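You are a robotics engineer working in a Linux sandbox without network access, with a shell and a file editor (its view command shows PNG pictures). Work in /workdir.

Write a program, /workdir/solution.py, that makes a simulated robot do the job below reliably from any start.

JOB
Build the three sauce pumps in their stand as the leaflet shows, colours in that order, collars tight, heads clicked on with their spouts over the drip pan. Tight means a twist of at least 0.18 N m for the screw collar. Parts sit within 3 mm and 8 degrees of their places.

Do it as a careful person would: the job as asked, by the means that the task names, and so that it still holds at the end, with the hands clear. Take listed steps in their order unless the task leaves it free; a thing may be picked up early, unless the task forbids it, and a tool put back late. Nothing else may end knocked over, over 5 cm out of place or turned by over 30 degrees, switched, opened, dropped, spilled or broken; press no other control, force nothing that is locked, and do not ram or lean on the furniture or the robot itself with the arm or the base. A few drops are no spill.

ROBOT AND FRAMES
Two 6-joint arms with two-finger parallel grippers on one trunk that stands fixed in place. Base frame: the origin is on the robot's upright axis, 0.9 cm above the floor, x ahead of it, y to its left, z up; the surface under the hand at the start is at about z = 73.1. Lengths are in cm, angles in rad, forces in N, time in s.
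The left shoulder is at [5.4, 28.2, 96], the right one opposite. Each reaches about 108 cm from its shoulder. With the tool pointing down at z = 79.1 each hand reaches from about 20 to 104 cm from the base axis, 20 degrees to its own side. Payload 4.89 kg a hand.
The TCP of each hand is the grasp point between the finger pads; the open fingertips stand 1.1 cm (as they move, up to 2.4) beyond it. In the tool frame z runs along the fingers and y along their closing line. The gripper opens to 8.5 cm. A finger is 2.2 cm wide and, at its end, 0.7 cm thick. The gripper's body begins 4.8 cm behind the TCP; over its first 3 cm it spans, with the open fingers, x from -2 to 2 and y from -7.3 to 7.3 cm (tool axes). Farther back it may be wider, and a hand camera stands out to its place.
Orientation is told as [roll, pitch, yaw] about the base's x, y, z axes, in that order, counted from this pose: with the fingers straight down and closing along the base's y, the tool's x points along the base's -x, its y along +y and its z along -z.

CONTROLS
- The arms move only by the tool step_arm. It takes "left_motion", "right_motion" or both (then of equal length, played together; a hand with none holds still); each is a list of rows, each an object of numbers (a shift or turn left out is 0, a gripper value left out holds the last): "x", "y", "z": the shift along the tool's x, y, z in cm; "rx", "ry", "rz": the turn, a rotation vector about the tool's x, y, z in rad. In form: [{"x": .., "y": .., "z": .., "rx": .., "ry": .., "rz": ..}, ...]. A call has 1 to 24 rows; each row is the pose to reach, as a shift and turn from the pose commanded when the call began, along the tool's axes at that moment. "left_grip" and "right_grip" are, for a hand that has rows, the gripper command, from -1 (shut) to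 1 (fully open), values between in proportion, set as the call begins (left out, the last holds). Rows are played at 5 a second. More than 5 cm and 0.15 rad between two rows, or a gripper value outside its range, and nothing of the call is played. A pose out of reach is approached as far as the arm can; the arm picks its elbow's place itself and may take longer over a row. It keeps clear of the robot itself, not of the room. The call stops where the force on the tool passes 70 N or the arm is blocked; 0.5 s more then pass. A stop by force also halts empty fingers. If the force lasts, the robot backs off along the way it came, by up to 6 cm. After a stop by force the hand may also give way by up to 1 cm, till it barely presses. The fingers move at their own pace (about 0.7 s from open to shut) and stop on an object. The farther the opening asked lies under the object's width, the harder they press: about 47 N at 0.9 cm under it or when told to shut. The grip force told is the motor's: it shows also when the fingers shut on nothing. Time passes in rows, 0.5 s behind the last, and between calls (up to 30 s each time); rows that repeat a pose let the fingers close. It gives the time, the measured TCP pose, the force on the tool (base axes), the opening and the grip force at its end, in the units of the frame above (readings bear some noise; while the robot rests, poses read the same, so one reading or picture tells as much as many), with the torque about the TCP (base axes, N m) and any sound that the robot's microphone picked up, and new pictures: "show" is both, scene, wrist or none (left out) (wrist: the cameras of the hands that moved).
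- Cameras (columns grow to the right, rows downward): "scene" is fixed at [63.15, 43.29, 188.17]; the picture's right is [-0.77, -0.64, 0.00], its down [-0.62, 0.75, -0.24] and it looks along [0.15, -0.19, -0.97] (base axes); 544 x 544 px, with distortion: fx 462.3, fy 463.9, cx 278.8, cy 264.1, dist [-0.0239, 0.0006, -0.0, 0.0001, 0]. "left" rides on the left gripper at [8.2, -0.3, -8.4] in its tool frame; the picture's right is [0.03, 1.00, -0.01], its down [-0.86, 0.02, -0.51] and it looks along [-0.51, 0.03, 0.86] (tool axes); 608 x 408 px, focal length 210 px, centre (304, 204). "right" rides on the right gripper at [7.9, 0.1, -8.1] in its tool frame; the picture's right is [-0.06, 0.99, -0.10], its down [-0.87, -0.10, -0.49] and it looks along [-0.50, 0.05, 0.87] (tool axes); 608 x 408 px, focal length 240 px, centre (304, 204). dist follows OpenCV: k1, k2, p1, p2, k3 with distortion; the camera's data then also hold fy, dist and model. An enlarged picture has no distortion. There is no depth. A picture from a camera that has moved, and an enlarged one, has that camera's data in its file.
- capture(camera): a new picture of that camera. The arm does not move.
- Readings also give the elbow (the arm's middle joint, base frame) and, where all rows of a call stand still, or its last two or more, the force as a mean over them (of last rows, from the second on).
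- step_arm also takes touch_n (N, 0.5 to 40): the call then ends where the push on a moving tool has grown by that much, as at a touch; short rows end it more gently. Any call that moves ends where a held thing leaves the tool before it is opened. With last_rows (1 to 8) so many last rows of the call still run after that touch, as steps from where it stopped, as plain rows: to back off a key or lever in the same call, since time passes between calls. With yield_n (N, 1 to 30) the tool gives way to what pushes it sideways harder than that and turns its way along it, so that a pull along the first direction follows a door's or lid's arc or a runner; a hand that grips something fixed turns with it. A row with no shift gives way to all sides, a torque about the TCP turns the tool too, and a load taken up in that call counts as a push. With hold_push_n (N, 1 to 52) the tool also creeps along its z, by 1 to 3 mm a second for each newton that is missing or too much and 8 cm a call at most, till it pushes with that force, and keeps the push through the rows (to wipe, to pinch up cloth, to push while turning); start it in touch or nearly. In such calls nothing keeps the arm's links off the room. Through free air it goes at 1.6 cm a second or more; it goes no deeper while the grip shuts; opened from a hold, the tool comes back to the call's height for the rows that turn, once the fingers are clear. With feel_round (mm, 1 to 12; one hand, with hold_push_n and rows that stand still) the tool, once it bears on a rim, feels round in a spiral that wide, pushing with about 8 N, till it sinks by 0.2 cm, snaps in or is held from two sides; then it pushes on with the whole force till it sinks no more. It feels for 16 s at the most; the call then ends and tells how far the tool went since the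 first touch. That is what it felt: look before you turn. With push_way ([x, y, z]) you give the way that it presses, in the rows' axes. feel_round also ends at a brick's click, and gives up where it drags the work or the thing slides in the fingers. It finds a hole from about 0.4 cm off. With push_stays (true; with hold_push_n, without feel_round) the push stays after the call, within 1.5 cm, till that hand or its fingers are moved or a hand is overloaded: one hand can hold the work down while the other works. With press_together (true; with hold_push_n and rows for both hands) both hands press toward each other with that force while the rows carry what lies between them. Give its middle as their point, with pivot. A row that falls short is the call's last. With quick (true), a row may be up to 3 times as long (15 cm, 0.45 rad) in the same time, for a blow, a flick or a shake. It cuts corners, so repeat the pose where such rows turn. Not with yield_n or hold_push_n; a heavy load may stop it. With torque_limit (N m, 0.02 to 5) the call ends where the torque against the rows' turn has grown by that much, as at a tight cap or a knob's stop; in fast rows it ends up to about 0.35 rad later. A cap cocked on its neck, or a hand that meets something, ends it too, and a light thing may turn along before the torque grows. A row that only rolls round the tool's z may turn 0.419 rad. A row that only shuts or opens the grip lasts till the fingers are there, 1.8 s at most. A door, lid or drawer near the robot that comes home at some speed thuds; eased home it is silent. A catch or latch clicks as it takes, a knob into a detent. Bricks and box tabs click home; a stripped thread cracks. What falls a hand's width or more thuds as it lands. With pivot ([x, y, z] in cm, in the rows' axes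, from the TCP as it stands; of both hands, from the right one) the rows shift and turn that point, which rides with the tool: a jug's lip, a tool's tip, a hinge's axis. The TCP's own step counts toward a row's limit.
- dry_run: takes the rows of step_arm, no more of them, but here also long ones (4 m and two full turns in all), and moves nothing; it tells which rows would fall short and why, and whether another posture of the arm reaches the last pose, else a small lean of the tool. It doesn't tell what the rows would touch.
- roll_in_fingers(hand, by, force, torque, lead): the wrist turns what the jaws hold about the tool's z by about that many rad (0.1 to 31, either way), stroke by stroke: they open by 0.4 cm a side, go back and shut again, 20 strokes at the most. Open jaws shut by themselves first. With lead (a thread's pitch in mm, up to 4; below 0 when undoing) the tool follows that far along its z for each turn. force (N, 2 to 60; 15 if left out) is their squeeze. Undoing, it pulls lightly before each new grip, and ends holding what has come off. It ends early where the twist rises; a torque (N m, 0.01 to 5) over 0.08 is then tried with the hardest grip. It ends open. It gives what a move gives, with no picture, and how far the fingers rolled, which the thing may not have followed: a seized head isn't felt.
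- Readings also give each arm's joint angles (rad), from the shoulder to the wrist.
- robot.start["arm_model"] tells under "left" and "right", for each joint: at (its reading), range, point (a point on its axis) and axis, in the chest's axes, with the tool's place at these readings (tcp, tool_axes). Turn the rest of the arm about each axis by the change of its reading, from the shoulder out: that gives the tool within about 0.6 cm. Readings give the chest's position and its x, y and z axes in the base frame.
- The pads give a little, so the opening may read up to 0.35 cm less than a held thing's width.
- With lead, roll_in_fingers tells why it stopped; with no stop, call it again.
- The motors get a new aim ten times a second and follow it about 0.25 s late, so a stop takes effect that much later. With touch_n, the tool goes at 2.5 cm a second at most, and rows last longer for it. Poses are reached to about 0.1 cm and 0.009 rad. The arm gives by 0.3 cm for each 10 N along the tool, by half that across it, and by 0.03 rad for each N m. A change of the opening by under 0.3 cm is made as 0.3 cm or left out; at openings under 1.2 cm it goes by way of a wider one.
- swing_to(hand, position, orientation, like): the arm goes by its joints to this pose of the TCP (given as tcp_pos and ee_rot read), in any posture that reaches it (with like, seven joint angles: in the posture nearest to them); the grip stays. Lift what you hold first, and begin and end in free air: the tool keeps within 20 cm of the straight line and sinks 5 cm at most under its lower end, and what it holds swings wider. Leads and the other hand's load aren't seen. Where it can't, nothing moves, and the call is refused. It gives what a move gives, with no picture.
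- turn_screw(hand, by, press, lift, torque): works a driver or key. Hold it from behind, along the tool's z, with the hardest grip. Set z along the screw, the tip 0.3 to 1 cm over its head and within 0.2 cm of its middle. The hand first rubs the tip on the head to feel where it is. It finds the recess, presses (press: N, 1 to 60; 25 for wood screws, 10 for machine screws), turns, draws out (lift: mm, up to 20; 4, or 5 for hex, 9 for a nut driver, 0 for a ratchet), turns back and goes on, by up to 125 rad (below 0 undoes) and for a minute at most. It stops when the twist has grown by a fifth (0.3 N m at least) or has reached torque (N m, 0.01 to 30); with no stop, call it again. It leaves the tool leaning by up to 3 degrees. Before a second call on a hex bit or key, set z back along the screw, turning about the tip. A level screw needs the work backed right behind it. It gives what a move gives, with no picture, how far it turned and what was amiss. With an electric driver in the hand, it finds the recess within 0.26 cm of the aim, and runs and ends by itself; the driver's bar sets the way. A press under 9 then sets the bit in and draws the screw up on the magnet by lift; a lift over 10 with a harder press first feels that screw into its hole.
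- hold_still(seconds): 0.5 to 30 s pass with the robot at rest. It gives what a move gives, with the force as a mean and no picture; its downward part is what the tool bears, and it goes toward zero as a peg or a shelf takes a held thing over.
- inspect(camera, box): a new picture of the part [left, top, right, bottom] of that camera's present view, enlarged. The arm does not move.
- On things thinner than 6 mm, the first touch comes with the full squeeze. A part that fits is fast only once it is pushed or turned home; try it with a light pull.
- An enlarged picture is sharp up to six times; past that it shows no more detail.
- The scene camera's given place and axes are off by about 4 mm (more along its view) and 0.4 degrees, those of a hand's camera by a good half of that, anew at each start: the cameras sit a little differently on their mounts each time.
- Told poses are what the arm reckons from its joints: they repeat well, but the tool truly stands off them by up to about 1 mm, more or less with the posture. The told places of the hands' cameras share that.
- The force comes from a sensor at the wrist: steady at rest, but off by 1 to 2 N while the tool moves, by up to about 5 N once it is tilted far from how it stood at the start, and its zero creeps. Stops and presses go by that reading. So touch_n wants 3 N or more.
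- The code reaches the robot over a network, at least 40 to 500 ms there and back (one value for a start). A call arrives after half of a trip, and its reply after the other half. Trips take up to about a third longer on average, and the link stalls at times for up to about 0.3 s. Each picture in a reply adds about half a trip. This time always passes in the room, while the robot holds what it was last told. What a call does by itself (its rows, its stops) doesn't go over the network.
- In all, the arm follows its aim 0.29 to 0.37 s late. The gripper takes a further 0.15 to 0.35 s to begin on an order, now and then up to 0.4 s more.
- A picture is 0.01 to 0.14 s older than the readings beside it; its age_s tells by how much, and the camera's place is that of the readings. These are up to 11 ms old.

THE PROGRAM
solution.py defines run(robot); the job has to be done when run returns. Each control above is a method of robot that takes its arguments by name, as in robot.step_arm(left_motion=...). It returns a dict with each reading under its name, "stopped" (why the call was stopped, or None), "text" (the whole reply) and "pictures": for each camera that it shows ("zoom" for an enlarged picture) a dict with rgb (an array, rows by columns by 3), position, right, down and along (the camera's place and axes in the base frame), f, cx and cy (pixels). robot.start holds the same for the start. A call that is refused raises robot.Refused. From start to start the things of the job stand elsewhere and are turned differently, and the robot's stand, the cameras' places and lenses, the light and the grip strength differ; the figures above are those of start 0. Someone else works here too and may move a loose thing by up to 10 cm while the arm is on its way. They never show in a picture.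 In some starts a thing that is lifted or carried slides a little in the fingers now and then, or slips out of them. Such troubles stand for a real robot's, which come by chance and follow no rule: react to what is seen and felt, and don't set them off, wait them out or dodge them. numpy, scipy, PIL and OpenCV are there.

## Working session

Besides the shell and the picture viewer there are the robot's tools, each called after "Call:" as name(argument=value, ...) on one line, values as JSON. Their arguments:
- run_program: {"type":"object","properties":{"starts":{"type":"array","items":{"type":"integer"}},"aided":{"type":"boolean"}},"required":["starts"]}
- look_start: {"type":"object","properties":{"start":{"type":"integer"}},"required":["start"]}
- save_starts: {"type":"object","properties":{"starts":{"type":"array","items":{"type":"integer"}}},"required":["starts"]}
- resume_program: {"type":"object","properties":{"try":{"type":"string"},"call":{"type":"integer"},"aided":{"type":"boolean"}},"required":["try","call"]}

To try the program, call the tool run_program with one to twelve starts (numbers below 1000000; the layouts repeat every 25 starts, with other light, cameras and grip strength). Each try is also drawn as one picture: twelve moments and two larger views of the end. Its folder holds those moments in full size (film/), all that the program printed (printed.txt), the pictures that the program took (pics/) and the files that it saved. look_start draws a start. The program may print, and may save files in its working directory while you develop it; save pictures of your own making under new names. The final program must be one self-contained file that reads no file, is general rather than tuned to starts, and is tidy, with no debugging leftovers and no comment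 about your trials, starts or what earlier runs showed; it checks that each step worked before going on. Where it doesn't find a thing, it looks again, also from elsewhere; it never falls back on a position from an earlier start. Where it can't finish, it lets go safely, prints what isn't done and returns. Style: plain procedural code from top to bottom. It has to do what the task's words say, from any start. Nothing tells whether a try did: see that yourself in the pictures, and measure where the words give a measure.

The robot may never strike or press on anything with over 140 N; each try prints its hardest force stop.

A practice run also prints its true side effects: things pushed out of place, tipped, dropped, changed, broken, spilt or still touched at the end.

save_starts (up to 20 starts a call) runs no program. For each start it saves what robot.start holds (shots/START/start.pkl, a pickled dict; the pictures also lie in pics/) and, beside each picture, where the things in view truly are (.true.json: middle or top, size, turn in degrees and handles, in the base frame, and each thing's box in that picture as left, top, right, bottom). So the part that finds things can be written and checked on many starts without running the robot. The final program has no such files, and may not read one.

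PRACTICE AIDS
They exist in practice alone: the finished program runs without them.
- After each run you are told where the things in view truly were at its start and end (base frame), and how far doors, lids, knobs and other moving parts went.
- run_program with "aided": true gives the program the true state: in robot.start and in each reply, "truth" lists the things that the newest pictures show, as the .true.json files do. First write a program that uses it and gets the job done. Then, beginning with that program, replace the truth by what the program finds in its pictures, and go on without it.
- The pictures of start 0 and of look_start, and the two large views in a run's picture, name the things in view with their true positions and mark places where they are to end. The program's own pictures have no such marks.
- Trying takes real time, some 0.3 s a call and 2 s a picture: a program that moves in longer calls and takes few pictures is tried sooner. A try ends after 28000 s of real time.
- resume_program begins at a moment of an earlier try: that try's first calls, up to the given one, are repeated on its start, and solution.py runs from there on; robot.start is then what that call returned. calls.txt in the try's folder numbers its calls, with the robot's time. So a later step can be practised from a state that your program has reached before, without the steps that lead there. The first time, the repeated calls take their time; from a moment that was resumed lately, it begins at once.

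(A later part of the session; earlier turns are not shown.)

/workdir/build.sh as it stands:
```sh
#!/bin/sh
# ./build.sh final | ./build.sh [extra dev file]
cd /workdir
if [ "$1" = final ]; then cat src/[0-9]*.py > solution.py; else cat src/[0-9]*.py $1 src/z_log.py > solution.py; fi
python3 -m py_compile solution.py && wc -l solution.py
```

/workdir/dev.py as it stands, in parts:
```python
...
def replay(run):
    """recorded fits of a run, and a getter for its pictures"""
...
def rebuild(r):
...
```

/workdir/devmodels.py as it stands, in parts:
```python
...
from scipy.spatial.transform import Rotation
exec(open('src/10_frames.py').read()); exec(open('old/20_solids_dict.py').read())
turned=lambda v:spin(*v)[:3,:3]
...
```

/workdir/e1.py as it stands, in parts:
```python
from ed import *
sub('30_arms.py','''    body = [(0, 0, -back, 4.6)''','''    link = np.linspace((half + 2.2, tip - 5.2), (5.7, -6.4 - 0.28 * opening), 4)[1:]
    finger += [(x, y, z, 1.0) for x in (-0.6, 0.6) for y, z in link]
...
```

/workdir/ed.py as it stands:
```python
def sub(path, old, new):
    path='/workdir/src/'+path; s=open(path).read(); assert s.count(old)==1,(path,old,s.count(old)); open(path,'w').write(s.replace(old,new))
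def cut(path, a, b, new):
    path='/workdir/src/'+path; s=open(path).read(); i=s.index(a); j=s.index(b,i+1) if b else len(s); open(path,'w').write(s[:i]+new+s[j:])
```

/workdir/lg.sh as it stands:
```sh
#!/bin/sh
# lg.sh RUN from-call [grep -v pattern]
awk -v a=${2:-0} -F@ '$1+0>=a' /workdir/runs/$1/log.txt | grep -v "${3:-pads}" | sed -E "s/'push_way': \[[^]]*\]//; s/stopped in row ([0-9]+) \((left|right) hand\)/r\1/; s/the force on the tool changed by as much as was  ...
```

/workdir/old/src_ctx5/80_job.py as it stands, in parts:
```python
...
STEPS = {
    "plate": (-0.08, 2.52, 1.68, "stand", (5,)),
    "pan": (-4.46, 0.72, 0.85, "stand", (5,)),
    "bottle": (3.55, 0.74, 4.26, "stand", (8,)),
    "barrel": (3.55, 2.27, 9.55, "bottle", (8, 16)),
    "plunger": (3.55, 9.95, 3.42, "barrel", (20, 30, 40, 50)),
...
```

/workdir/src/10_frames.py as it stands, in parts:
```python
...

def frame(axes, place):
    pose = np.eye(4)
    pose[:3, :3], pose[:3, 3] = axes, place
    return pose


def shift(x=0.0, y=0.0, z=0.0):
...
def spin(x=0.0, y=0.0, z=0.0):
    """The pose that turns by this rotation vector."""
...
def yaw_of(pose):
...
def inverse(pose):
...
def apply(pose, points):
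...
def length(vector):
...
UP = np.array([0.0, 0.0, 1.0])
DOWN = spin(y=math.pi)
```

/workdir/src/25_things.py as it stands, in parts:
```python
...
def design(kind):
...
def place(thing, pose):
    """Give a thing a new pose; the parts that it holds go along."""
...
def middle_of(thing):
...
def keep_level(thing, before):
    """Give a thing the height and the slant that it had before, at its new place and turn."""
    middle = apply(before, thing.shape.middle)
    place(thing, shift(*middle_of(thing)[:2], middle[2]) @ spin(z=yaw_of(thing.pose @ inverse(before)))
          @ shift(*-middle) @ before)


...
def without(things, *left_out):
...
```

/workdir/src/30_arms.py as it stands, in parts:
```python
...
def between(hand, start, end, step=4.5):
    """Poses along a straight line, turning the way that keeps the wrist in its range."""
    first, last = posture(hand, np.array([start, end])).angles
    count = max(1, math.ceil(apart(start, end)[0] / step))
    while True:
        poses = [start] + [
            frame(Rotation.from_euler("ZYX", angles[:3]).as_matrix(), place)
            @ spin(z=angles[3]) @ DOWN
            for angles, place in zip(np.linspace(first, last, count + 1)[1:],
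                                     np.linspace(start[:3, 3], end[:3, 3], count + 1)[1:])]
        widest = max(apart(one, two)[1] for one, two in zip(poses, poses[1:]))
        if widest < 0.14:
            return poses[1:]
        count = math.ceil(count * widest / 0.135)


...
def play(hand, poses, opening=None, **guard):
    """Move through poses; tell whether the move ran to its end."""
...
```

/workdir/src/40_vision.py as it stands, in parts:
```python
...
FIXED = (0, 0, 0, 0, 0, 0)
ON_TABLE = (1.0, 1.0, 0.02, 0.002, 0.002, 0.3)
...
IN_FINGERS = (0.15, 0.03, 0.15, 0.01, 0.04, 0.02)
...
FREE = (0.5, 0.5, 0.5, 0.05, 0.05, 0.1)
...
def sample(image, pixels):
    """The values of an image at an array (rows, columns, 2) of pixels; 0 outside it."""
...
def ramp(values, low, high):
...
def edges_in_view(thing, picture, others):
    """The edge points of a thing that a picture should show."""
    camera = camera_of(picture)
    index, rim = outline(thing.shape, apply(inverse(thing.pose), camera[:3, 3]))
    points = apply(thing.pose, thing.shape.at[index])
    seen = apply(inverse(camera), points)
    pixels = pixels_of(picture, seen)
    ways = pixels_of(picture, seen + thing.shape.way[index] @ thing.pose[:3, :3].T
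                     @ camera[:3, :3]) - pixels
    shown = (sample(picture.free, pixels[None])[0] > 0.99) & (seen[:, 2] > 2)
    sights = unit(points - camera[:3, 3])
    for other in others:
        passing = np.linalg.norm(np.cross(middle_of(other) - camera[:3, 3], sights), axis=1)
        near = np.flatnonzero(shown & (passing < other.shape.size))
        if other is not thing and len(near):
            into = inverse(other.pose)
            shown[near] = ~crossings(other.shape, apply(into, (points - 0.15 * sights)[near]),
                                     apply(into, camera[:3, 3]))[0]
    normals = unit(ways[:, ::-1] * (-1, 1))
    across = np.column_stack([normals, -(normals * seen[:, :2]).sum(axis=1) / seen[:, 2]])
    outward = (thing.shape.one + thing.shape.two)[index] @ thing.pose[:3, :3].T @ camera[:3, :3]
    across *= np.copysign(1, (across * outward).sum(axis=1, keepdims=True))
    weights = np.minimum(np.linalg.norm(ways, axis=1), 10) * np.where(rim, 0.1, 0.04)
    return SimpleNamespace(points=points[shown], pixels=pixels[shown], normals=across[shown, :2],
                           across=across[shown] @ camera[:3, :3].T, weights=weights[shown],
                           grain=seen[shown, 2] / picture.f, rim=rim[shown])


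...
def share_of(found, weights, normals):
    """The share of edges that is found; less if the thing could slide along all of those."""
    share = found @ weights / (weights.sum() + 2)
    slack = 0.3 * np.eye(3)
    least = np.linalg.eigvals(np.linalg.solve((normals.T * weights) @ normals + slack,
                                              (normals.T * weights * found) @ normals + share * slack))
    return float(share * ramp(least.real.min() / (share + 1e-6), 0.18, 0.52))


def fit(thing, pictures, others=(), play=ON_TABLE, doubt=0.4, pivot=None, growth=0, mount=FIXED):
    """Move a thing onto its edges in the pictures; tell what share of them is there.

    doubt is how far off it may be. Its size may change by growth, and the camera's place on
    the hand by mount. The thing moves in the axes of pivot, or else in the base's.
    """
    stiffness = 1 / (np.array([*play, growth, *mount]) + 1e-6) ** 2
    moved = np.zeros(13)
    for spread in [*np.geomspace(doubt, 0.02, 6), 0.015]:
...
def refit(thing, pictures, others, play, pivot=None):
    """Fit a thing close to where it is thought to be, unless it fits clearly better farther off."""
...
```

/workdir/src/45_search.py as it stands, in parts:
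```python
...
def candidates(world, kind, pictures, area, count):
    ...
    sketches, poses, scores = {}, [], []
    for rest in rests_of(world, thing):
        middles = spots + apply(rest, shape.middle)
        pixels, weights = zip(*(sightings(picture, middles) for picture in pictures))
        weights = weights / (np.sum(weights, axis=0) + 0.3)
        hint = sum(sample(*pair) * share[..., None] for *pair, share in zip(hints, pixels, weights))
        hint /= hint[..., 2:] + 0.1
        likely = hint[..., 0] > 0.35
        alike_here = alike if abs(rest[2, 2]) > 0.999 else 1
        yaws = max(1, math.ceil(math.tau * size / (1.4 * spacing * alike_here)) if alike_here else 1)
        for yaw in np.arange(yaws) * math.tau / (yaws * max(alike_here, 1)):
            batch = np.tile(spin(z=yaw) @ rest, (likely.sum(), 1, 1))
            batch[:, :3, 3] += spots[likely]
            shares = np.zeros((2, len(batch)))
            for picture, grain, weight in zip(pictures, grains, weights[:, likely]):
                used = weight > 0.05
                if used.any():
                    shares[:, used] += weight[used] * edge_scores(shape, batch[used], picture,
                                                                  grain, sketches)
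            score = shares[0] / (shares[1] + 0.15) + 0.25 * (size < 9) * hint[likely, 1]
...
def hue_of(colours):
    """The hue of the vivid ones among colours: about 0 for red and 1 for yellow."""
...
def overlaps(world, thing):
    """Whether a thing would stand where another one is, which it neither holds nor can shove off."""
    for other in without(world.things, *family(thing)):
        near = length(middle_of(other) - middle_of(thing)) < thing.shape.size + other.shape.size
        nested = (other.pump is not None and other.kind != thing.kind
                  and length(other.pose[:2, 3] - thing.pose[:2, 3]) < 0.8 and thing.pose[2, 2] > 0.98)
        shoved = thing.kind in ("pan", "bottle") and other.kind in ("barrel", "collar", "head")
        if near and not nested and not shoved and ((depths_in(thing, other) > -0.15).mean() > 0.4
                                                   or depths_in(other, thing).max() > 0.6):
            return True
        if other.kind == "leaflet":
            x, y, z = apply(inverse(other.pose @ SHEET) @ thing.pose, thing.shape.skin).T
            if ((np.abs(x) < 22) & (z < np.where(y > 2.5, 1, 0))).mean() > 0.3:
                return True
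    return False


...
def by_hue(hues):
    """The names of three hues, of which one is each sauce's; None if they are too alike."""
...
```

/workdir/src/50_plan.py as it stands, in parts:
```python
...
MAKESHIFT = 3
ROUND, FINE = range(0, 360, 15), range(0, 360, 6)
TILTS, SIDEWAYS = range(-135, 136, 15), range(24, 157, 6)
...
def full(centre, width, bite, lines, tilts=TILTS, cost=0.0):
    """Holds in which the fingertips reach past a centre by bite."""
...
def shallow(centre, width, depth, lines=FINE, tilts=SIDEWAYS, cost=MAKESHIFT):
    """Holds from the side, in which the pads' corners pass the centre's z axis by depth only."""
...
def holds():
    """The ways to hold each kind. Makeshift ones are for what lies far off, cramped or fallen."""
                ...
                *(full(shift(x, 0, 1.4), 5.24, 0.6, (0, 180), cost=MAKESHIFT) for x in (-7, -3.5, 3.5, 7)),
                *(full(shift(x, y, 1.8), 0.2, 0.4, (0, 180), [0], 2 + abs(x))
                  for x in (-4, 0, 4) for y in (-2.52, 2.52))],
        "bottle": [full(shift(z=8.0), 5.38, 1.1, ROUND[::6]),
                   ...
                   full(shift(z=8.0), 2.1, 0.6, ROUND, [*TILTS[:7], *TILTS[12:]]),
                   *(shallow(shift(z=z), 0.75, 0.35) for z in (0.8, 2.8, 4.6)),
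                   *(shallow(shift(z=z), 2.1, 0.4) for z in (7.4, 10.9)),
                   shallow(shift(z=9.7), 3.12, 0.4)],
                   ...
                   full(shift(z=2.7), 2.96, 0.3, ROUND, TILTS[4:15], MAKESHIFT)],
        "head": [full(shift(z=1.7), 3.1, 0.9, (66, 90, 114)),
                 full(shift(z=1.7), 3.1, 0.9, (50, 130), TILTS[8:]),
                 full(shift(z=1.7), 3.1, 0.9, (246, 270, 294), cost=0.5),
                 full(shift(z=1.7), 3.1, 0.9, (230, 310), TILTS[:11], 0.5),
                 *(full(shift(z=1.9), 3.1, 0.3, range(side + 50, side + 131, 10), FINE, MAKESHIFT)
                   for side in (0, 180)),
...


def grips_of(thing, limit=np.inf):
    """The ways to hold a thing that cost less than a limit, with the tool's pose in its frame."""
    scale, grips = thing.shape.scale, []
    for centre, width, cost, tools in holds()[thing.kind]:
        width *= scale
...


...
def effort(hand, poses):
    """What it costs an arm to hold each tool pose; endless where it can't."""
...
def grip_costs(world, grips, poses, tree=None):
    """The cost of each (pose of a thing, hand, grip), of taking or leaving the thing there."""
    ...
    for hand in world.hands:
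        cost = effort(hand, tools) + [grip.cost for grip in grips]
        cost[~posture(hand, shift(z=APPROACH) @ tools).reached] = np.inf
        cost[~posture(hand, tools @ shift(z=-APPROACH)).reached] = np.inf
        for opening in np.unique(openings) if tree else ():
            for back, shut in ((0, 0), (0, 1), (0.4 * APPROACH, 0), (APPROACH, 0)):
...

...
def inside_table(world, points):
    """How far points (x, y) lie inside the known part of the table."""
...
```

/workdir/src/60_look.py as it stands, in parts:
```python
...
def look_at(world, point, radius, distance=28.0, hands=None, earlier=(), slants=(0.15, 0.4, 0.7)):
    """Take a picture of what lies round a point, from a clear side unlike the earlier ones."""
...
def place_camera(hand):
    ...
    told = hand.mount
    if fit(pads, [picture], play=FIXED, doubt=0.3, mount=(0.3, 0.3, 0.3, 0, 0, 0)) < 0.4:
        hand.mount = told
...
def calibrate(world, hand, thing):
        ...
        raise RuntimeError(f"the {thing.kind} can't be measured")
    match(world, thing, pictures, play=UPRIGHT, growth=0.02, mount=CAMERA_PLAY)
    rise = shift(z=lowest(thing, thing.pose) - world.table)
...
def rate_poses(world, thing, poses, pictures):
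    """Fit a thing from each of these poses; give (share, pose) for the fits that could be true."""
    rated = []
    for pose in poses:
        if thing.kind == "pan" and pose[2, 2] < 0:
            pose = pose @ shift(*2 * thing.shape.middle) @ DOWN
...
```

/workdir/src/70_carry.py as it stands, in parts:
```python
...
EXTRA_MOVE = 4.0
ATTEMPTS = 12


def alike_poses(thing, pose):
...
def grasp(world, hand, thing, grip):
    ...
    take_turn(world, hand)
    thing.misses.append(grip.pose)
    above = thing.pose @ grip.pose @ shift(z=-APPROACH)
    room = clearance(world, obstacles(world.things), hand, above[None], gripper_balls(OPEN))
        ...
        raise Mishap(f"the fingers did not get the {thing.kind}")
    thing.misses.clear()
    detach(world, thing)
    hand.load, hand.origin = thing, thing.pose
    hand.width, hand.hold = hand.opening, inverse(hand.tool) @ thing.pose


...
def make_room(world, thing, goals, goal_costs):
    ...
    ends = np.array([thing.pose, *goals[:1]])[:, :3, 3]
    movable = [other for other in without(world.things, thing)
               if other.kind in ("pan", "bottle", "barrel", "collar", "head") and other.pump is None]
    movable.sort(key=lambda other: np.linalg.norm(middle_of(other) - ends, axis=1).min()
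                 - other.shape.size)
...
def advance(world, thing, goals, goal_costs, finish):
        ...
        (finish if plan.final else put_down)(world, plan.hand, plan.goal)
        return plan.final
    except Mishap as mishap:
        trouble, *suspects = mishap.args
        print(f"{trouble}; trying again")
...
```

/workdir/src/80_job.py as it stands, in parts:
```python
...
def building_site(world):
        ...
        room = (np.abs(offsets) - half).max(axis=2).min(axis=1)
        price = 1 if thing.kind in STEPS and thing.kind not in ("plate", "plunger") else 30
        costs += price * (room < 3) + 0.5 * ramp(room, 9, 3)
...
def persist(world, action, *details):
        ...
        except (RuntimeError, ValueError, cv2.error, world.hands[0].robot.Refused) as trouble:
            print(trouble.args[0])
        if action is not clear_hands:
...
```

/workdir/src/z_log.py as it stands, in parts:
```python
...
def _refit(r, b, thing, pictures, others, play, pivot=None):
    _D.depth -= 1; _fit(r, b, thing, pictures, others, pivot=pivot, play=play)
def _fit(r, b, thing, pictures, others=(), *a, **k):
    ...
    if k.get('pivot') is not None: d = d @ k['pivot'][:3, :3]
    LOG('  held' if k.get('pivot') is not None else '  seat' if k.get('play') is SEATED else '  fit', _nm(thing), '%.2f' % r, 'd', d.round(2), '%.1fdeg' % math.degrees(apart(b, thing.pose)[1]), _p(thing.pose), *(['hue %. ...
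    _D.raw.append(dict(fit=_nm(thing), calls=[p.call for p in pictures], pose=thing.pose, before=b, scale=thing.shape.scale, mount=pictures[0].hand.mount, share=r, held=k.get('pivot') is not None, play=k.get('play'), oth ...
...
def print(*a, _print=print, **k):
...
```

View /workdir/runs/025_start161/film.png

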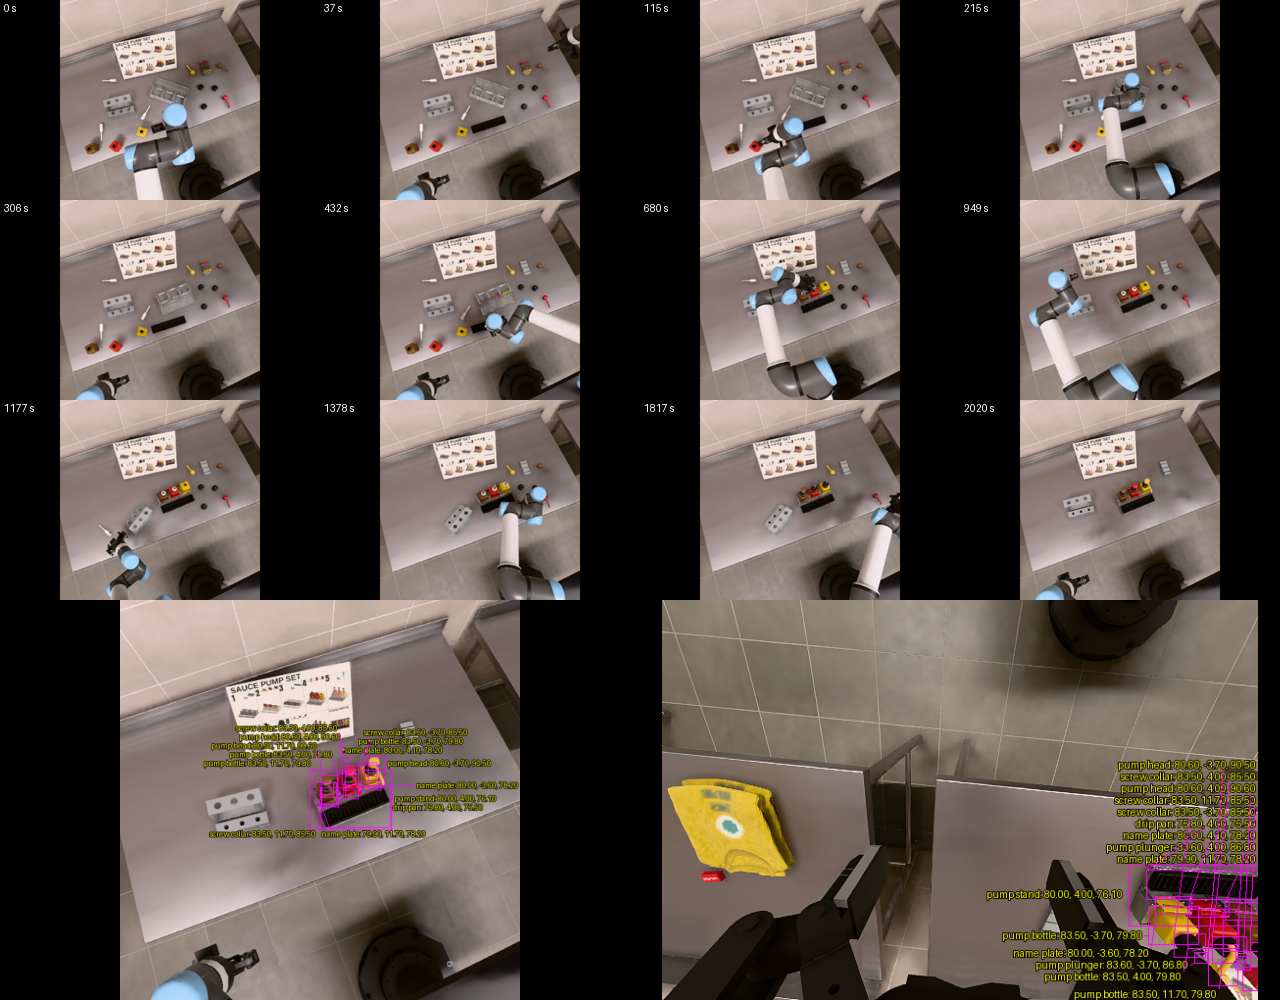

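```bash
cd /workdir && W=150 ./lg.sh 025_start161 236 "pads\|~\|glimpses\|FIND\|0.0deg\|NONE" | awk -F@ '$1<375 || ($1>518 && $1<550)' | grep -v "lowered\|pushed\|held" | head -48; W=150 ./lg.sh 025_start153 60 "pads\|~" | head -6; python3 ov.py 3 0.8 025_start153 71 025_start155 $(grep "seat plate" runs/025_start155/log.txt | tail -1 | cut -d@ -f1)r $(grep "seat pan" runs/025_start155/log.txt | tail -1 | cut -d@ -f1)r
```

```text
238@692 PLAN barrel 11s [111.48 46.33 74.09] t83 y-23 left w2.0 take [106.74 37.25 77.27] t154 y-105 leave [83. 24.88 77.27] t154 y-173 VIA
240@706 fit barrel 0.83 d [-0.03 -0.01 -0.08] 0.6deg [111.5 46.29 73.97] t83 y-23
243@715 PRINT the fingers did not get the barrel; trying again
243@715 state [106.69 37.17 77.52] t154 y-106 F [-1.9 0.5 4.5] M [-0.06, -0.04, 0.01] w 2.4 
260@762 found again barrel [111.88 46.56 74.09] t83 y-21
260@762 PLAN barrel 11s [111.88 46.56 74.09] t83 y-21 left w2.0 take [107.31 37.6 77.14] t150 y75 leave [78.34 55.88 77.14] t150 y-114 VIA
262@777 fit barrel 0.90 d [-0.02 0.02 -0.08] 0.1deg [111.87 46.57 74.01] t83 y-21
265@786 grasped w 2.16/2.01
266@788 PRINT the barrel slipped out of the fingers; trying again
266@788 state [107.28 37.67 79.32] t150 y75 F [0.4 0.1 -0.7] M [-0.05, -0.04, 0.02] w 1.04 r4: 
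283@834 found again barrel [112.11 46.66 74.09] t83 y-16
283@834 PLAN barrel 10s [112.11 46.66 74.09] t83 y-16 left w2.0 take [108.21 37.16 77.17] t149 y-97 leave [82.99 25.09 77.17] t149 y-171 VIA
286@854 fit barrel 0.82 d [-0.06 -0.1 -0.07] 0.4deg [112.08 46.55 73.99] t83 y-17
289@864 grasped w 2.16/2.01
290@865 PRINT the barrel slipped out of the fingers; trying again
290@865 state [108.12 37.06 79.2 ] t149 y-98 F [0.4 1. -0.3] M [-0.14, -0.01, -0.04] w 0.77 r4: 
307@911 found again barrel [111.84 47.03 74.09] t83 y-14
307@911 PLAN barrel 10s [111.84 47.03 74.09] t83 y-14 left w2.0 take [108.32 37.8 76.97] t144 y-100 leave [73.12 53.79 76.97] t144 y-146 VIA
310@931 fit barrel 0.87 d [-0.06 -0.04 -0.09] 0.5deg [111.83 46.97 73.99] t83 y-14
313@940 PRINT the fingers did not get the barrel; trying again
313@940 state [108.22 37.81 77.4 ] t144 y-100 F [-1.5 2.1 7.3] M [-0.13, -0.14, -0.02] w 2.45 
331@992 found again barrel [112.69 47.1 74.09] t83 y-10
331@992 PLAN barrel 8s [112.69 47.1 74.09] t83 y-10 left w2.0 take [109.68 37.47 77.02] t144 y87 leave [74.51 57.8 77.02] t144 y-113 VIA
334@1010 fit barrel 0.90 d [-0.02 0.05 -0.1 ] 0.5deg [112.72 47.13 73.98] t83 y-11
337@1020 PRINT the fingers did not get the barrel; trying again
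337@1020 state [109.69 37.52 77.89] t143 y87 F [-5.2 0.9 11.9] M [-0.11, -0.24, -0.05] w 1.16 
355@1072 found again barrel [112.59 47.31 74.09] t83 y-4
355@1072 PLAN barrel 7s [112.59 47.31 74.09] t83 y-4 left w2.0 take [110.43 36.85 76.92] t136 y-98 leave [92.35 39.54 76.92] t136 y-154 VIA
355@1072 PLAN rack 1s [84.76 40.84 73.66] t0 y-98 left w4.8 take [90.46 40.04 83.54] t180 y-98 leave [73.6 30.62 83.54] t180 y120 
357@1106 fit rack 0.85 d [0.05 0.03 -0.01] 0.1deg [84.81 40.87 73.65] t0 y-98
360@1115 grasped w 4.79/4.80
367@1131 PLAN barrel 7s [112.59 47.31 74.09] t83 y-4 left w2.0 take [110.43 36.85 76.92] t136 y-98 leave [72.35 53.54 76.92] t136 y-154 VIA
370@1146 fit barrel 0.87 d [-0.07 -0.05 -0.07] 0.5deg [112.58 47.26 74.01] t83 y-4
373@1155 grasped w 2.04/2.01
519@1778 PLAN headR 0s [67.3 -27.99 73.66] t0 y-92 left w3.0 take [66.95 -27.81 76.76] t165 y154 leave [83.17 4.23 92.28] t165 y156 
523@1790 fit headR 0.81 d [-0.03 -0.06 0.01] 0.1deg [67.27 -28.04 73.67] t0 y-92 hue 0.01/-0.13
526@1799 PRINT the fingers did not get the head; trying again
526@1799 state [66.91 -27.82 76.77] t165 y154 F [0.8 0.1 -1.3] M [-0.03, 0.02, 0.01] w 1.77 
542@1838 found again headR [65.79 -35.33 73.66] t0 y-81
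542@1838 PLAN headR 0s [65.79 -35.33 73.66] t0 y-81 right w3.0 take [65.46 -35.55 76.76] t165 y-147 leave [83.17 3.91 92.28] t165 y-156 
546@1851 fit headR 0.64 d [0.2 0.02 0.01] 0.1deg [65.98 -35.31 73.67] t0 y-81 hue -0.03/-0.13
549@1860 grasped w 3.04/2.97
60@188 fit leaflet 0.81 d [0.04 -0. 0.01] 0.1deg [104.48 13.9 75.18] t0 y-103
60@188 order [brown, yellow, red]
61@189 == checkpoint stand
61@189 site [78. 18. 74.91] t0 y-90
61@189 PLAN pan 0s [69.21 18.53 74.91] t0 y84 left w4.9 take [69.25 18.88 77.54] t165 y-96 leave [82.35 62. 77.54] t165 y180 
61@189 PLAN pan 0s [69.21 18.53 74.91] t0 y84 left w4.9 take [69.25 18.88 77.54] t165 y-96 leave [66. 27.65 77.54] t165 y90 
```

View /workdir/tmp/a.png

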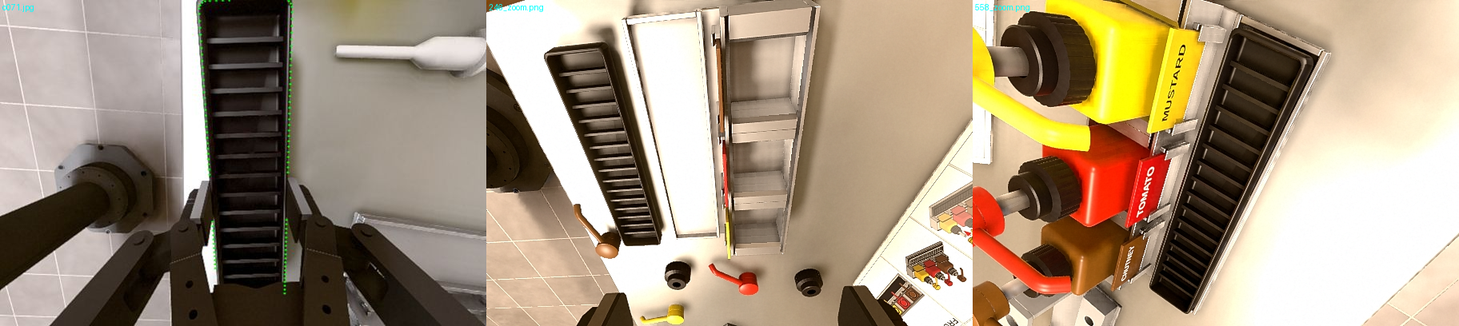

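```bash
cd /workdir && export OMP_NUM_THREADS=1 && python3 - <<'E'
from ed import *
sub('50_plan.py','''        "head": [full(shift(z=1.7), 3.1, 0.9, (66, 90, 114)),
                 full(shift(z=1.7), 3.1, 0.9, (50, 130), TILTS[8:]),
                 full(shift(z=1.7), 3.1, 0.9, (246, 270, 294), cost=0.5),
                 full(shift(z=1.7), 3.1, 0.9, (230, 310), TILTS[:11], 0.5),
''','''        "head": [full(shift(z=1.7), 3.1, 0.9, range(50, 131, 10)),
                 full(shift(z=1.7), 3.1, 0.9, range(230, 311, 10), cost=0.5),
''')
sub('50_plan.py','''                   *(shallow(shift(z=z), 0.75, 0.35) for z in (0.8, 2.8, 4.6)),
''','''                   full(shift(z=11.1), 2.1, 0.45, FINE, range(-90, 91, 6), MAKESHIFT),
                   *(shallow(shift(z=z), 0.75, 0.35) for z in (0.8, 2.8, 4.6)),
''')
sub('50_plan.py','''def grips_of(thing, limit=np.inf):
''','''@cache
def clean_holds(kind):
    """The holds of a kind, without those in which a pad would close on a flange or a spout."""
    kept = []
    for centre, width, cost, tools in holds()[kind]:
        tools, points = np.array(tools), apply(inverse(centre), design(kind).skin)
        if kind in ("barrel", "collar", "head"):
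            x, y, z = np.moveaxis((points - tools[:, None, :3, 3]) @ tools[:, :3, :3], -1, 0)
            under_pad = np.hypot(np.maximum(np.abs(x) - 0.6, 0), np.maximum(z + 0.5, 0)) < 0.47
            tools = tools[~(under_pad & (np.abs(y) > width / 2 + 0.13)).any(axis=1)]
        kept.append((centre, width, cost, tools))
    return kept


def grips_of(thing, limit=np.inf):
''')
sub('50_plan.py','in holds()[thing.kind]:','in clean_holds(thing.kind):')
sub('70_carry.py','''    thing.misses.append(grip.pose)
''','')
sub('70_carry.py','''    thing.misses.clear()
''','')
sub('70_carry.py','''        return plan.final
    except Mishap as mishap:
''','''        thing.misses.clear()
        return plan.final
    except Mishap as mishap:
        thing.misses.append(plan.grip.pose)
''')
sub('40_vision.py','''    shown = (sample(picture.free, pixels[None])[0] > 0.99) & (seen[:, 2] > 2)
''','''    margin = np.minimum(pixels, picture.free.shape[::-1] - pixels).min(axis=1)
    shown = (sample(picture.free, pixels[None])[0] > 0.99) & (seen[:, 2] > 2) & (margin > 7)
''')
E
cat > t19.py <<'E'
from dev import *
import resource
for k in ('barrel','collar','head'):
    t=time.time(); C=clean_holds(k); print(k,len(design(k).skin),'%.1fs'%(time.time()-t),['%.1f:%d/%d'%(a[0][2,3],len(b[3]),len(a[3])) for a,b in zip(holds()[k],C)])
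print(resource.getrusage(0).ru_maxrss/1e3)
R,pics,F=replay('025_start153')
for r in R:
    if r['held'] and r['fit']=='pan':
        P=pics(r['calls'],r['mount']); t,_=rebuild(r); print(r['calls'],round(r['share'],2),refit(t,P,[t],IN_FINGERS,P[0].tool))
E
python3 t19.py
```

```text
barrel 649 3.2s ['11.3:312/312', '8.0:240/336', '11.1:1860/1860', '0.8:2760/2760', '2.8:2760/2760', '4.6:2192/2760', '7.4:2520/2760', '10.9:840/2760', '9.7:2760/2760']
collar 605 0.0s ['1.1:228/228', '0.9:576/576', '2.7:168/264']
head 536 0.3s ['1.7:141/171', '1.7:141/171', '1.9:470/540', '1.9:470/540', '0.7:276/276', '1.9:276/276', '1.7:2440/2760', '1.7:1776/2760']
278.472
[71] 0.09 0.7566163972016022
[101] 0.78 0.7739334979764588
[193] 0.65 0.6584262355385254
```

```bash
cd /workdir && export OMP_NUM_THREADS=1 && (python3 sim.py 0 1 2 3 4 5 0.1 2.2 4.3 6.4 > tmp/s1.txt 2>&1 & python3 sim.py 6 7 8 9 10 11 1.1 3.2 5.3 > tmp/s2.txt 2>&1; wait); cat tmp/s1.txt tmp/s2.txt | cut -c1-200
```

```text
0 0 63s [76. 18.] (panL0/0) (staL0/0) barL23/60 (barL38/39*3) (heaR30/30)
1 0 39s [84. 26.] (botL0/0) (staL0/0) barL23/60 barL22/60 barL27/60 colL45/45 (heaR32/32*4)
2 0 41s [78. 18.] (panR15/15) (staL0/0*1) botL45/45 barL23/60 colL45/45
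3 0 71s [78. 18.] (panL14/15) (staL0/0) (barL5/7) (barL6/7) (barL9/8) colL44/45
4 0 49s [82. 22.] (colL0/0) (staL0/0) plaL46/45 (barL0/1*3)
5 0 40s [86. 28.] (panL0/0) (staL0/0) barL22/60 (barL7/7)
0 1 50s [76. 20.] (panL0/0) (staL0/0) (heaR48/48*3)
2 2 56s [70. -6.] (heaR0/0) (staL0/0*1)
4 3 39s [84. 20.] (colL15/15) (staL0/0) plaL46/45 barL23/60 (barL30/30*3) heaR44/45
6 4 50s [80. 24.] (barL7/7) (staL0/0) botL44/45 (colR14/15)
6 0 59s [84. 24.] (staL0/0) (barL7/7) barL27/60 (barL5/5*3) (heaR30/30)
7 0 60s [82. 16.] (colR0/0) (staL0/0) plaR45/45 (barL30/31*3) (barL13/14*3) (heaR35/36*3)
8 0 59s [80. 14.] (panL0/0) (staL0/0) (barL16/16)
9 0 106s [82. 18.] (panL0/0) (heaR0/0) (staL14/15) plaR46/45 barL26/60 (barL6/7) ROOM barrel [[100, 48], [110, 44]] free0/1270 (racL13/14*1.25) (barL36/37) (colR15/15) (racL14/14*1.25)
10 0 61s [78. 12.] (panL0/0) (colR0/0) (staL14/15) barL23/60 barL26/60 (colR0/0) (heaR30/30*4)
11 0 58s [80.  4.] (staL0/0) barL25/60 (barL25/26*3) (heaR15/15)
1 1 45s [84. 26.] (botL0/0) (heaL1/0) (staL0/0) barL22/60 (barL27/27*3)
3 2 49s [80. 12.] (panL14/15) (staL0/0) colL45/45 (colR15/15)
5 3 53s [86. 26.] (panL0/0) (staL0/0) (barL7/7) (barL38/38*3) (heaR14/15)
```

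```bash
cd /workdir && awk 'length>100 {print FILENAME":"FNR": "$0}' src/[0-9]*.py | sed 's/^src.//'; ./build.sh final; python3 - <<'E'
import ast,re
s=open('/workdir/solution.py').read(); T=ast.parse(s)
names=[]
for n in T.body:
    if isinstance(n,(ast.FunctionDef,ast.ClassDef)): names.append(n.name)
    elif isinstance(n,ast.Assign):
        for t in n.targets: names+=[e.id for e in ast.walk(t) if isinstance(e,ast.Name)]
loads={e.id for e in ast.walk(T) if isinstance(e,ast.Name) and isinstance(e.ctx,ast.Load)}
print('unused',[n for n in names if n not in loads], 'dups',[n for n in set(names) if names.count(n)>1])
for f in ast.walk(T):
    if isinstance(f,ast.FunctionDef):
        L={e.id for e in ast.walk(f) if isinstance(e,ast.Name) and isinstance(e.ctx,ast.Load)}
        S={e.id for e in ast.walk(f) if isinstance(e,ast.Name) and isinstance(e.ctx,ast.Store)}|{a.arg for a in f.args.args}
        if S-L-{'_'}: print(f.name,'unused',S-L-{'_'})
        if S&set(names): print(f.name,'shadows',S&set(names))
E
```

```text
25_things.py:188:     """Take the one of a thing's alike poses that is nearest to rest; if near, make it exactly that."""
25_things.py:202:     place(thing, shift(*middle_of(thing)[:2], middle[2]) @ spin(z=yaw_of(thing.pose @ inverse(before)))
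40_vision.py:137:                                               (normals.T * weights * found) @ normals + share * slack))
45_search.py:71:     agreeing = (found[..., 1] * (x * x - y * y) + found[..., 2] * 2 * x * y) / (x * x + y * y + 1e-6)
45_search.py:93:         yaws = max(1, math.ceil(math.tau * size / (1.4 * spacing * alike_here)) if alike_here else 1)
45_search.py:108:     marks = poses[:, :3] @ np.array([[*shape.middle, 1], [0, 0, 0, 1], [0, 3 * (alike == 1), 0, 1]]).T
45_search.py:149:     spots = random.uniform((*area[::2], world.table), (*area[1::2], world.table + 16), (999, 999, 3))
45_search.py:167:         noise = random.normal(0, spread, (2, len(kept), 3)) * (np.arange(len(kept)) % 60 > 0)[:, None]
45_search.py:220:     """Whether a thing would stand where another one is, which it neither holds nor can shove off."""
45_search.py:224:                   and length(other.pose[:2, 3] - thing.pose[:2, 3]) < 0.8 and thing.pose[2, 2] > 0.98)
50_plan.py:49:                 *(full(shift(x, 0, 1.4), 5.24, 0.6, (0, 180), cost=MAKESHIFT) for x in (-7, -3.5, 3.5, 7)),
50_plan.py:63:                     *(shallow(shift(z=z), 1.2, 0.2) for z in (3.3, 6.9)), shallow(shift(z=0.6), 1.44, 0.1)],
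50_plan.py:142:         return np.concatenate([grip_costs(world, grips, half, tree) for half in np.array_split(poses, 2)])
50_plan.py:216:     risks = (1 + 4 * ramp(taken.query(ways)[0], 6, 1) + 16 * ramp(inside_table(world, ways), 13, 0) ** 2
60_look.py:39:         cost = (effort(hand, tools) + 0.02 * np.linalg.norm(tools[:, :3, 3] - hand.aim[:3, 3], axis=1)
60_look.py:117:         pictures.append(look_at(world, point, radius, hands=[pictures[0].hand], earlier=pictures, **how))
60_look.py:227:             order = weights.min() > 0 and by_hue([*map(hue_of, sample(pictures[-1].colours, pixels))])
60_look.py:256:         share = match(world, thing, pictures, play=FREE if thing.kind in STEPS else ON_TABLE, doubt=0.3)
70_carry.py:65:     flat = thing.kind in ("plate", "plunger") and np.ptp(apply(thing.pose, thing.shape.corners)[:, 2]) < 1.8
70_carry.py:155:                if other.kind in ("pan", "bottle", "barrel", "collar", "head") and other.pump is None]
70_carry.py:173:     """Make one move with a thing toward its goals, or clear up a mishap; tell whether it is there."""
80_job.py:48:     play(hand, 2 * circle + [hand.aim] * (4 if sway else 8), hold_push_n=force, push_way=way, **feeling)
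80_job.py:52:     """Turn a collar along its thread till it stops or comes off; give how far it has sunk by that."""
80_job.py:68:     tool = shift(*seat[:3, 3]) @ spin(z=yaw_of(hand.tool @ spin(z=math.pi / 2)) - math.pi / 2) @ DOWN
80_job.py:146:     """Look at the stand from several sides; give those of the parts that are not at their places."""
80_job.py:158:         if (seen and length(off[:2, 3]) < 0.4 and abs(off[2, 3]) < (0.32 if part.kind == "pan" else 0.23)
2151 solution.py
unused ['run'] dups []
frame shadows {'place'}
between shadows {'place'}
fit shadows {'play'}
refit shadows {'play'}
```

```bash
cd /workdir && python3 - <<'E'
from ed import *
import re,glob
sub('10_frames.py','''def frame(axes, place):
    pose = np.eye(4)
    pose[:3, :3], pose[:3, 3] = axes, place''','''def frame(axes, origin):
    pose = np.eye(4)
    pose[:3, :3], pose[:3, 3] = axes, origin''')
sub('30_arms.py','as_matrix(), place)','as_matrix(), point)'); sub('30_arms.py','for angles, place in','for angles, point in')
sub('25_things.py',"Take the one of a thing's alike poses that is nearest to rest; if near, make it exactly that.","Of a thing's alike poses, take the nearest to rest; if it is near, make it exactly that.")
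sub('25_things.py','''    middle = apply(before, thing.shape.middle)
    place(thing, shift(*middle_of(thing)[:2], middle[2]) @ spin(z=yaw_of(thing.pose @ inverse(before)))
          @ shift(*-middle) @ before)
''','''    middle = apply(before, thing.shape.middle)
    turn = spin(z=yaw_of(thing.pose @ inverse(before)))
    place(thing, shift(*middle_of(thing)[:2], middle[2]) @ turn @ shift(*-middle) @ before)
''')
cut('40_vision.py','    slack = 0.3 * np.eye(3)','def fit(','''    expected = (normals.T * weights) @ normals + 0.3 * np.eye(3)
    present = (normals.T * weights * found) @ normals + 0.3 * share * np.eye(3)
    least = np.linalg.eigvals(np.linalg.solve(expected, present)).real.min()
    return float(share * ramp(least / (share + 1e-6), 0.18, 0.52))


''')
sub('45_search.py','''    agreeing = (found[..., 1] * (x * x - y * y) + found[..., 2] * 2 * x * y) / (x * x + y * y + 1e-6)
''','''    agreeing = found[..., 1] * (x * x - y * y) + found[..., 2] * 2 * x * y
    agreeing /= x * x + y * y + 1e-6
''')
sub('45_search.py','''        alike_here = alike if abs(rest[2, 2]) > 0.999 else 1
        yaws = max(1, math.ceil(math.tau * size / (1.4 * spacing * alike_here)) if alike_here else 1)
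        for yaw in np.arange(yaws) * math.tau / (yaws * max(alike_here, 1)):
''','''        order = alike if abs(rest[2, 2]) > 0.999 else 1
        yaws = math.ceil(math.tau * size / (1.4 * spacing * order)) if order else 1
        for yaw in np.arange(yaws) * math.tau / (yaws * max(order, 1)):
''')
sub('45_search.py','''    marks = poses[:, :3] @ np.array([[*shape.middle, 1], [0, 0, 0, 1], [0, 3 * (alike == 1), 0, 1]]).T
''','''    marks = poses[:, :3] @ np.transpose(
        [[*shape.middle, 1], [0, 0, 0, 1], [0, 3 * (alike == 1), 0, 1]])
''')
sub('45_search.py','''    spots = random.uniform((*area[::2], world.table), (*area[1::2], world.table + 16), (999, 999, 3))
''','''    spots = random.uniform((*area[::2], 0), (*area[1::2], 16), (999, 999, 3)) + world.table * UP
''')
sub('45_search.py','''        noise = random.normal(0, spread, (2, len(kept), 3)) * (np.arange(len(kept)) % 60 > 0)[:, None]
''','''        noise = random.normal(0, spread, (2, len(kept), 3))
        noise[:, ::60] = 0
''')
sub('45_search.py',"Whether a thing would stand where another one is, which it neither holds nor can shove off.","Whether a thing would be where another one is that it neither holds nor can shove off.")
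sub('45_search.py','''        nested = (other.pump is not None and other.kind != thing.kind
                  and length(other.pose[:2, 3] - thing.pose[:2, 3]) < 0.8 and thing.pose[2, 2] > 0.98)
''','''        nested = (other.pump is not None and other.kind != thing.kind and thing.pose[2, 2] > 0.98
                  and length(other.pose[:2, 3] - thing.pose[:2, 3]) < 0.8)
''')
sub('50_plan.py','''(0, 180), cost=MAKESHIFT) for x in (-7, -3.5, 3.5, 7)),''','''(0, 180), cost=MAKESHIFT)
                  for x in (-7, -3.5, 3.5, 7)),''')
sub('50_plan.py','''for z in (3.3, 6.9)), shallow(''','''for z in (3.3, 6.9)),
                    shallow(''')
sub('50_plan.py','''[grip_costs(world, grips, half, tree) for half in np.array_split(poses, 2)])''','''[grip_costs(world, grips, half, tree)
                               for half in np.array_split(poses, 2)])''')
sub('50_plan.py','''    risks = (1 + 4 * ramp(taken.query(ways)[0], 6, 1) + 16 * ramp(inside_table(world, ways), 13, 0) ** 2
             + 8 * ramp(far, 84, 92))
''','''    risks = (1 + 4 * ramp(taken.query(ways)[0], 6, 1) + 8 * ramp(far, 84, 92)
             + 16 * ramp(inside_table(world, ways), 13, 0) ** 2)
''')
sub('60_look.py','''        cost = (effort(hand, tools) + 0.02 * np.linalg.norm(tools[:, :3, 3] - hand.aim[:3, 3], axis=1)
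                + 2 * ramp(tree.query(sights, distance_upper_bound=2)[0].min(axis=1), 2, 0))
''','''        cost = effort(hand, tools)
        cost += 0.02 * np.linalg.norm(tools[:, :3, 3] - hand.aim[:3, 3], axis=1)
        cost += 2 * ramp(tree.query(sights, distance_upper_bound=2)[0].min(axis=1), 2, 0)
''')
sub('60_look.py','''        pictures.append(look_at(world, point, radius, hands=[pictures[0].hand], earlier=pictures, **how))
''','''        pictures.append(
            look_at(world, point, radius, hands=[pictures[0].hand], earlier=pictures, **how))
''')
sub('60_look.py','''            order = weights.min() > 0 and by_hue([*map(hue_of, sample(pictures[-1].colours, pixels))])
''','''            hues = [hue_of(colours) for colours in sample(pictures[-1].colours, pixels)]
            order = weights.min() > 0 and by_hue(hues)
''')
sub('60_look.py','''    rated = []
    for pose in poses:
''','''    rated, leeway = [], FREE if thing.kind in STEPS else ON_TABLE
    for pose in poses:
''')
sub('60_look.py','play=FREE if thing.kind in STEPS else ON_TABLE, doubt','play=leeway, doubt')
sub('70_carry.py','''    flat = thing.kind in ("plate", "plunger") and np.ptp(apply(thing.pose, thing.shape.corners)[:, 2]) < 1.8
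''','''    height = np.ptp(apply(thing.pose, thing.shape.corners)[:, 2])
    flat = thing.kind in ("plate", "plunger") and height < 1.8
''')
sub('70_carry.py','''    movable = [other for other in without(world.things, thing)
               if other.kind in ("pan", "bottle", "barrel", "collar", "head") and other.pump is None]
''','''    movable = [other for other in without(world.things, thing)
               if other.kind in LYING_ABOUT and other.pump is None]
''')
sub('70_carry.py','ATTEMPTS = 12\n','ATTEMPTS = 12\nLYING_ABOUT = ("pan", "bottle", "barrel", "collar", "head")\n')
sub('80_job.py','''price = 1 if thing.kind in STEPS and thing.kind not in ("plate", "plunger") else 30''','''price = 1 if thing.kind in LYING_ABOUT else 30''')
sub('70_carry.py',"Make one move with a thing toward its goals, or clear up a mishap; tell whether it is there.","Make one move with a thing toward its goals, or clear up a mishap; tell if it is there.")
sub('80_job.py','''    play(hand, 2 * circle + [hand.aim] * (4 if sway else 8), hold_push_n=force, push_way=way, **feeling)
''','''    poses = 2 * circle + [hand.aim] * (4 if sway else 8)
    play(hand, poses, hold_push_n=force, push_way=way, **feeling)
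''')
sub('80_job.py',"give how far it has sunk by that.","give how far it has sunk.")
sub('80_job.py','''    tool = shift(*seat[:3, 3]) @ spin(z=yaw_of(hand.tool @ spin(z=math.pi / 2)) - math.pi / 2) @ DOWN
''','''    heading = yaw_of(hand.tool @ spin(z=math.pi / 2)) - math.pi / 2
    tool = shift(*seat[:3, 3]) @ spin(z=heading) @ DOWN
''')
sub('80_job.py',"give those of the parts that are not at their places.","give the parts that are not at their places.")
sub('80_job.py','''        if (seen and length(off[:2, 3]) < 0.4 and abs(off[2, 3]) < (0.32 if part.kind == "pan" else 0.23)
''','''        if (seen and length(off[:2, 3]) < 0.4
                and abs(off[2, 3]) < (0.32 if part.kind == "pan" else 0.23)
''')
sub('80_job.py','print(trouble.args[0])','print(*trouble.args[:1])')
for f in glob.glob('src/[0-9]*.py'):
    s=open(f).read(); s=re.sub(r'\bplay\b(?!\()','leeway',s).replace('CAMERA_PLAY','ON_BRACKET'); open(f,'w').write(s)
s=open('src/z_log.py').read(); s=s.replace("k.get('play')","k.get('leeway')").replace("pivot=pivot, play=play","pivot=pivot, leeway=play").replace("play=FIXED","leeway=FIXED"); open('src/z_log.py','w').write(s)
E
awk 'length>100 {print FILENAME":"FNR": "$0}' src/[0-9]*.py; grep -n leeway src/[0-9]*.py | cut -c1-140
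```

```text
src/40_vision.py:141:def fit(thing, pictures, others=(), leeway=ON_TABLE, doubt=0.4, pivot=None, growth=0, mount=FIXED):
src/40_vision.py:147:    stiffness = 1 / (np.array([*leeway, growth, *mount]) + 1e-6) ** 2
src/40_vision.py:181:def refit(thing, pictures, others, leeway, pivot=None):
src/40_vision.py:186:        share = fit(thing, pictures, others, np.multiply(leeway, max(1, doubt / 0.3)), doubt, pivot)
src/45_search.py:244:    rated = [(match(world, thing, pictures, leeway=LOOSE, **own_size), thing) for thing in trials]
src/60_look.py:79:    if fit(pads, [picture], leeway=FIXED, doubt=0.3, mount=(0.3, 0.3, 0.3, 0, 0, 0)) < 0.4:
src/60_look.py:89:            share = match(world, bottle, pictures, leeway=UPRIGHT, growth=0.03, doubt=0.6)
src/60_look.py:107:    match(world, thing, pictures, leeway=UPRIGHT, growth=0.02, mount=ON_BRACKET)
src/60_look.py:254:    rated, leeway = [], FREE if thing.kind in STEPS else ON_TABLE
src/60_look.py:259:        share = match(world, thing, pictures, leeway=leeway, doubt=0.3)
src/70_carry.py:109:            fit(load, [picture], leeway=TURNED, doubt=0.3, pivot=load.pose)
```

```bash
cd /workdir && sed -i 's/p=0.45/p=0.25/' src/x1.py && ./build.sh src/x1.py
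```

```text
2275 solution.py
```

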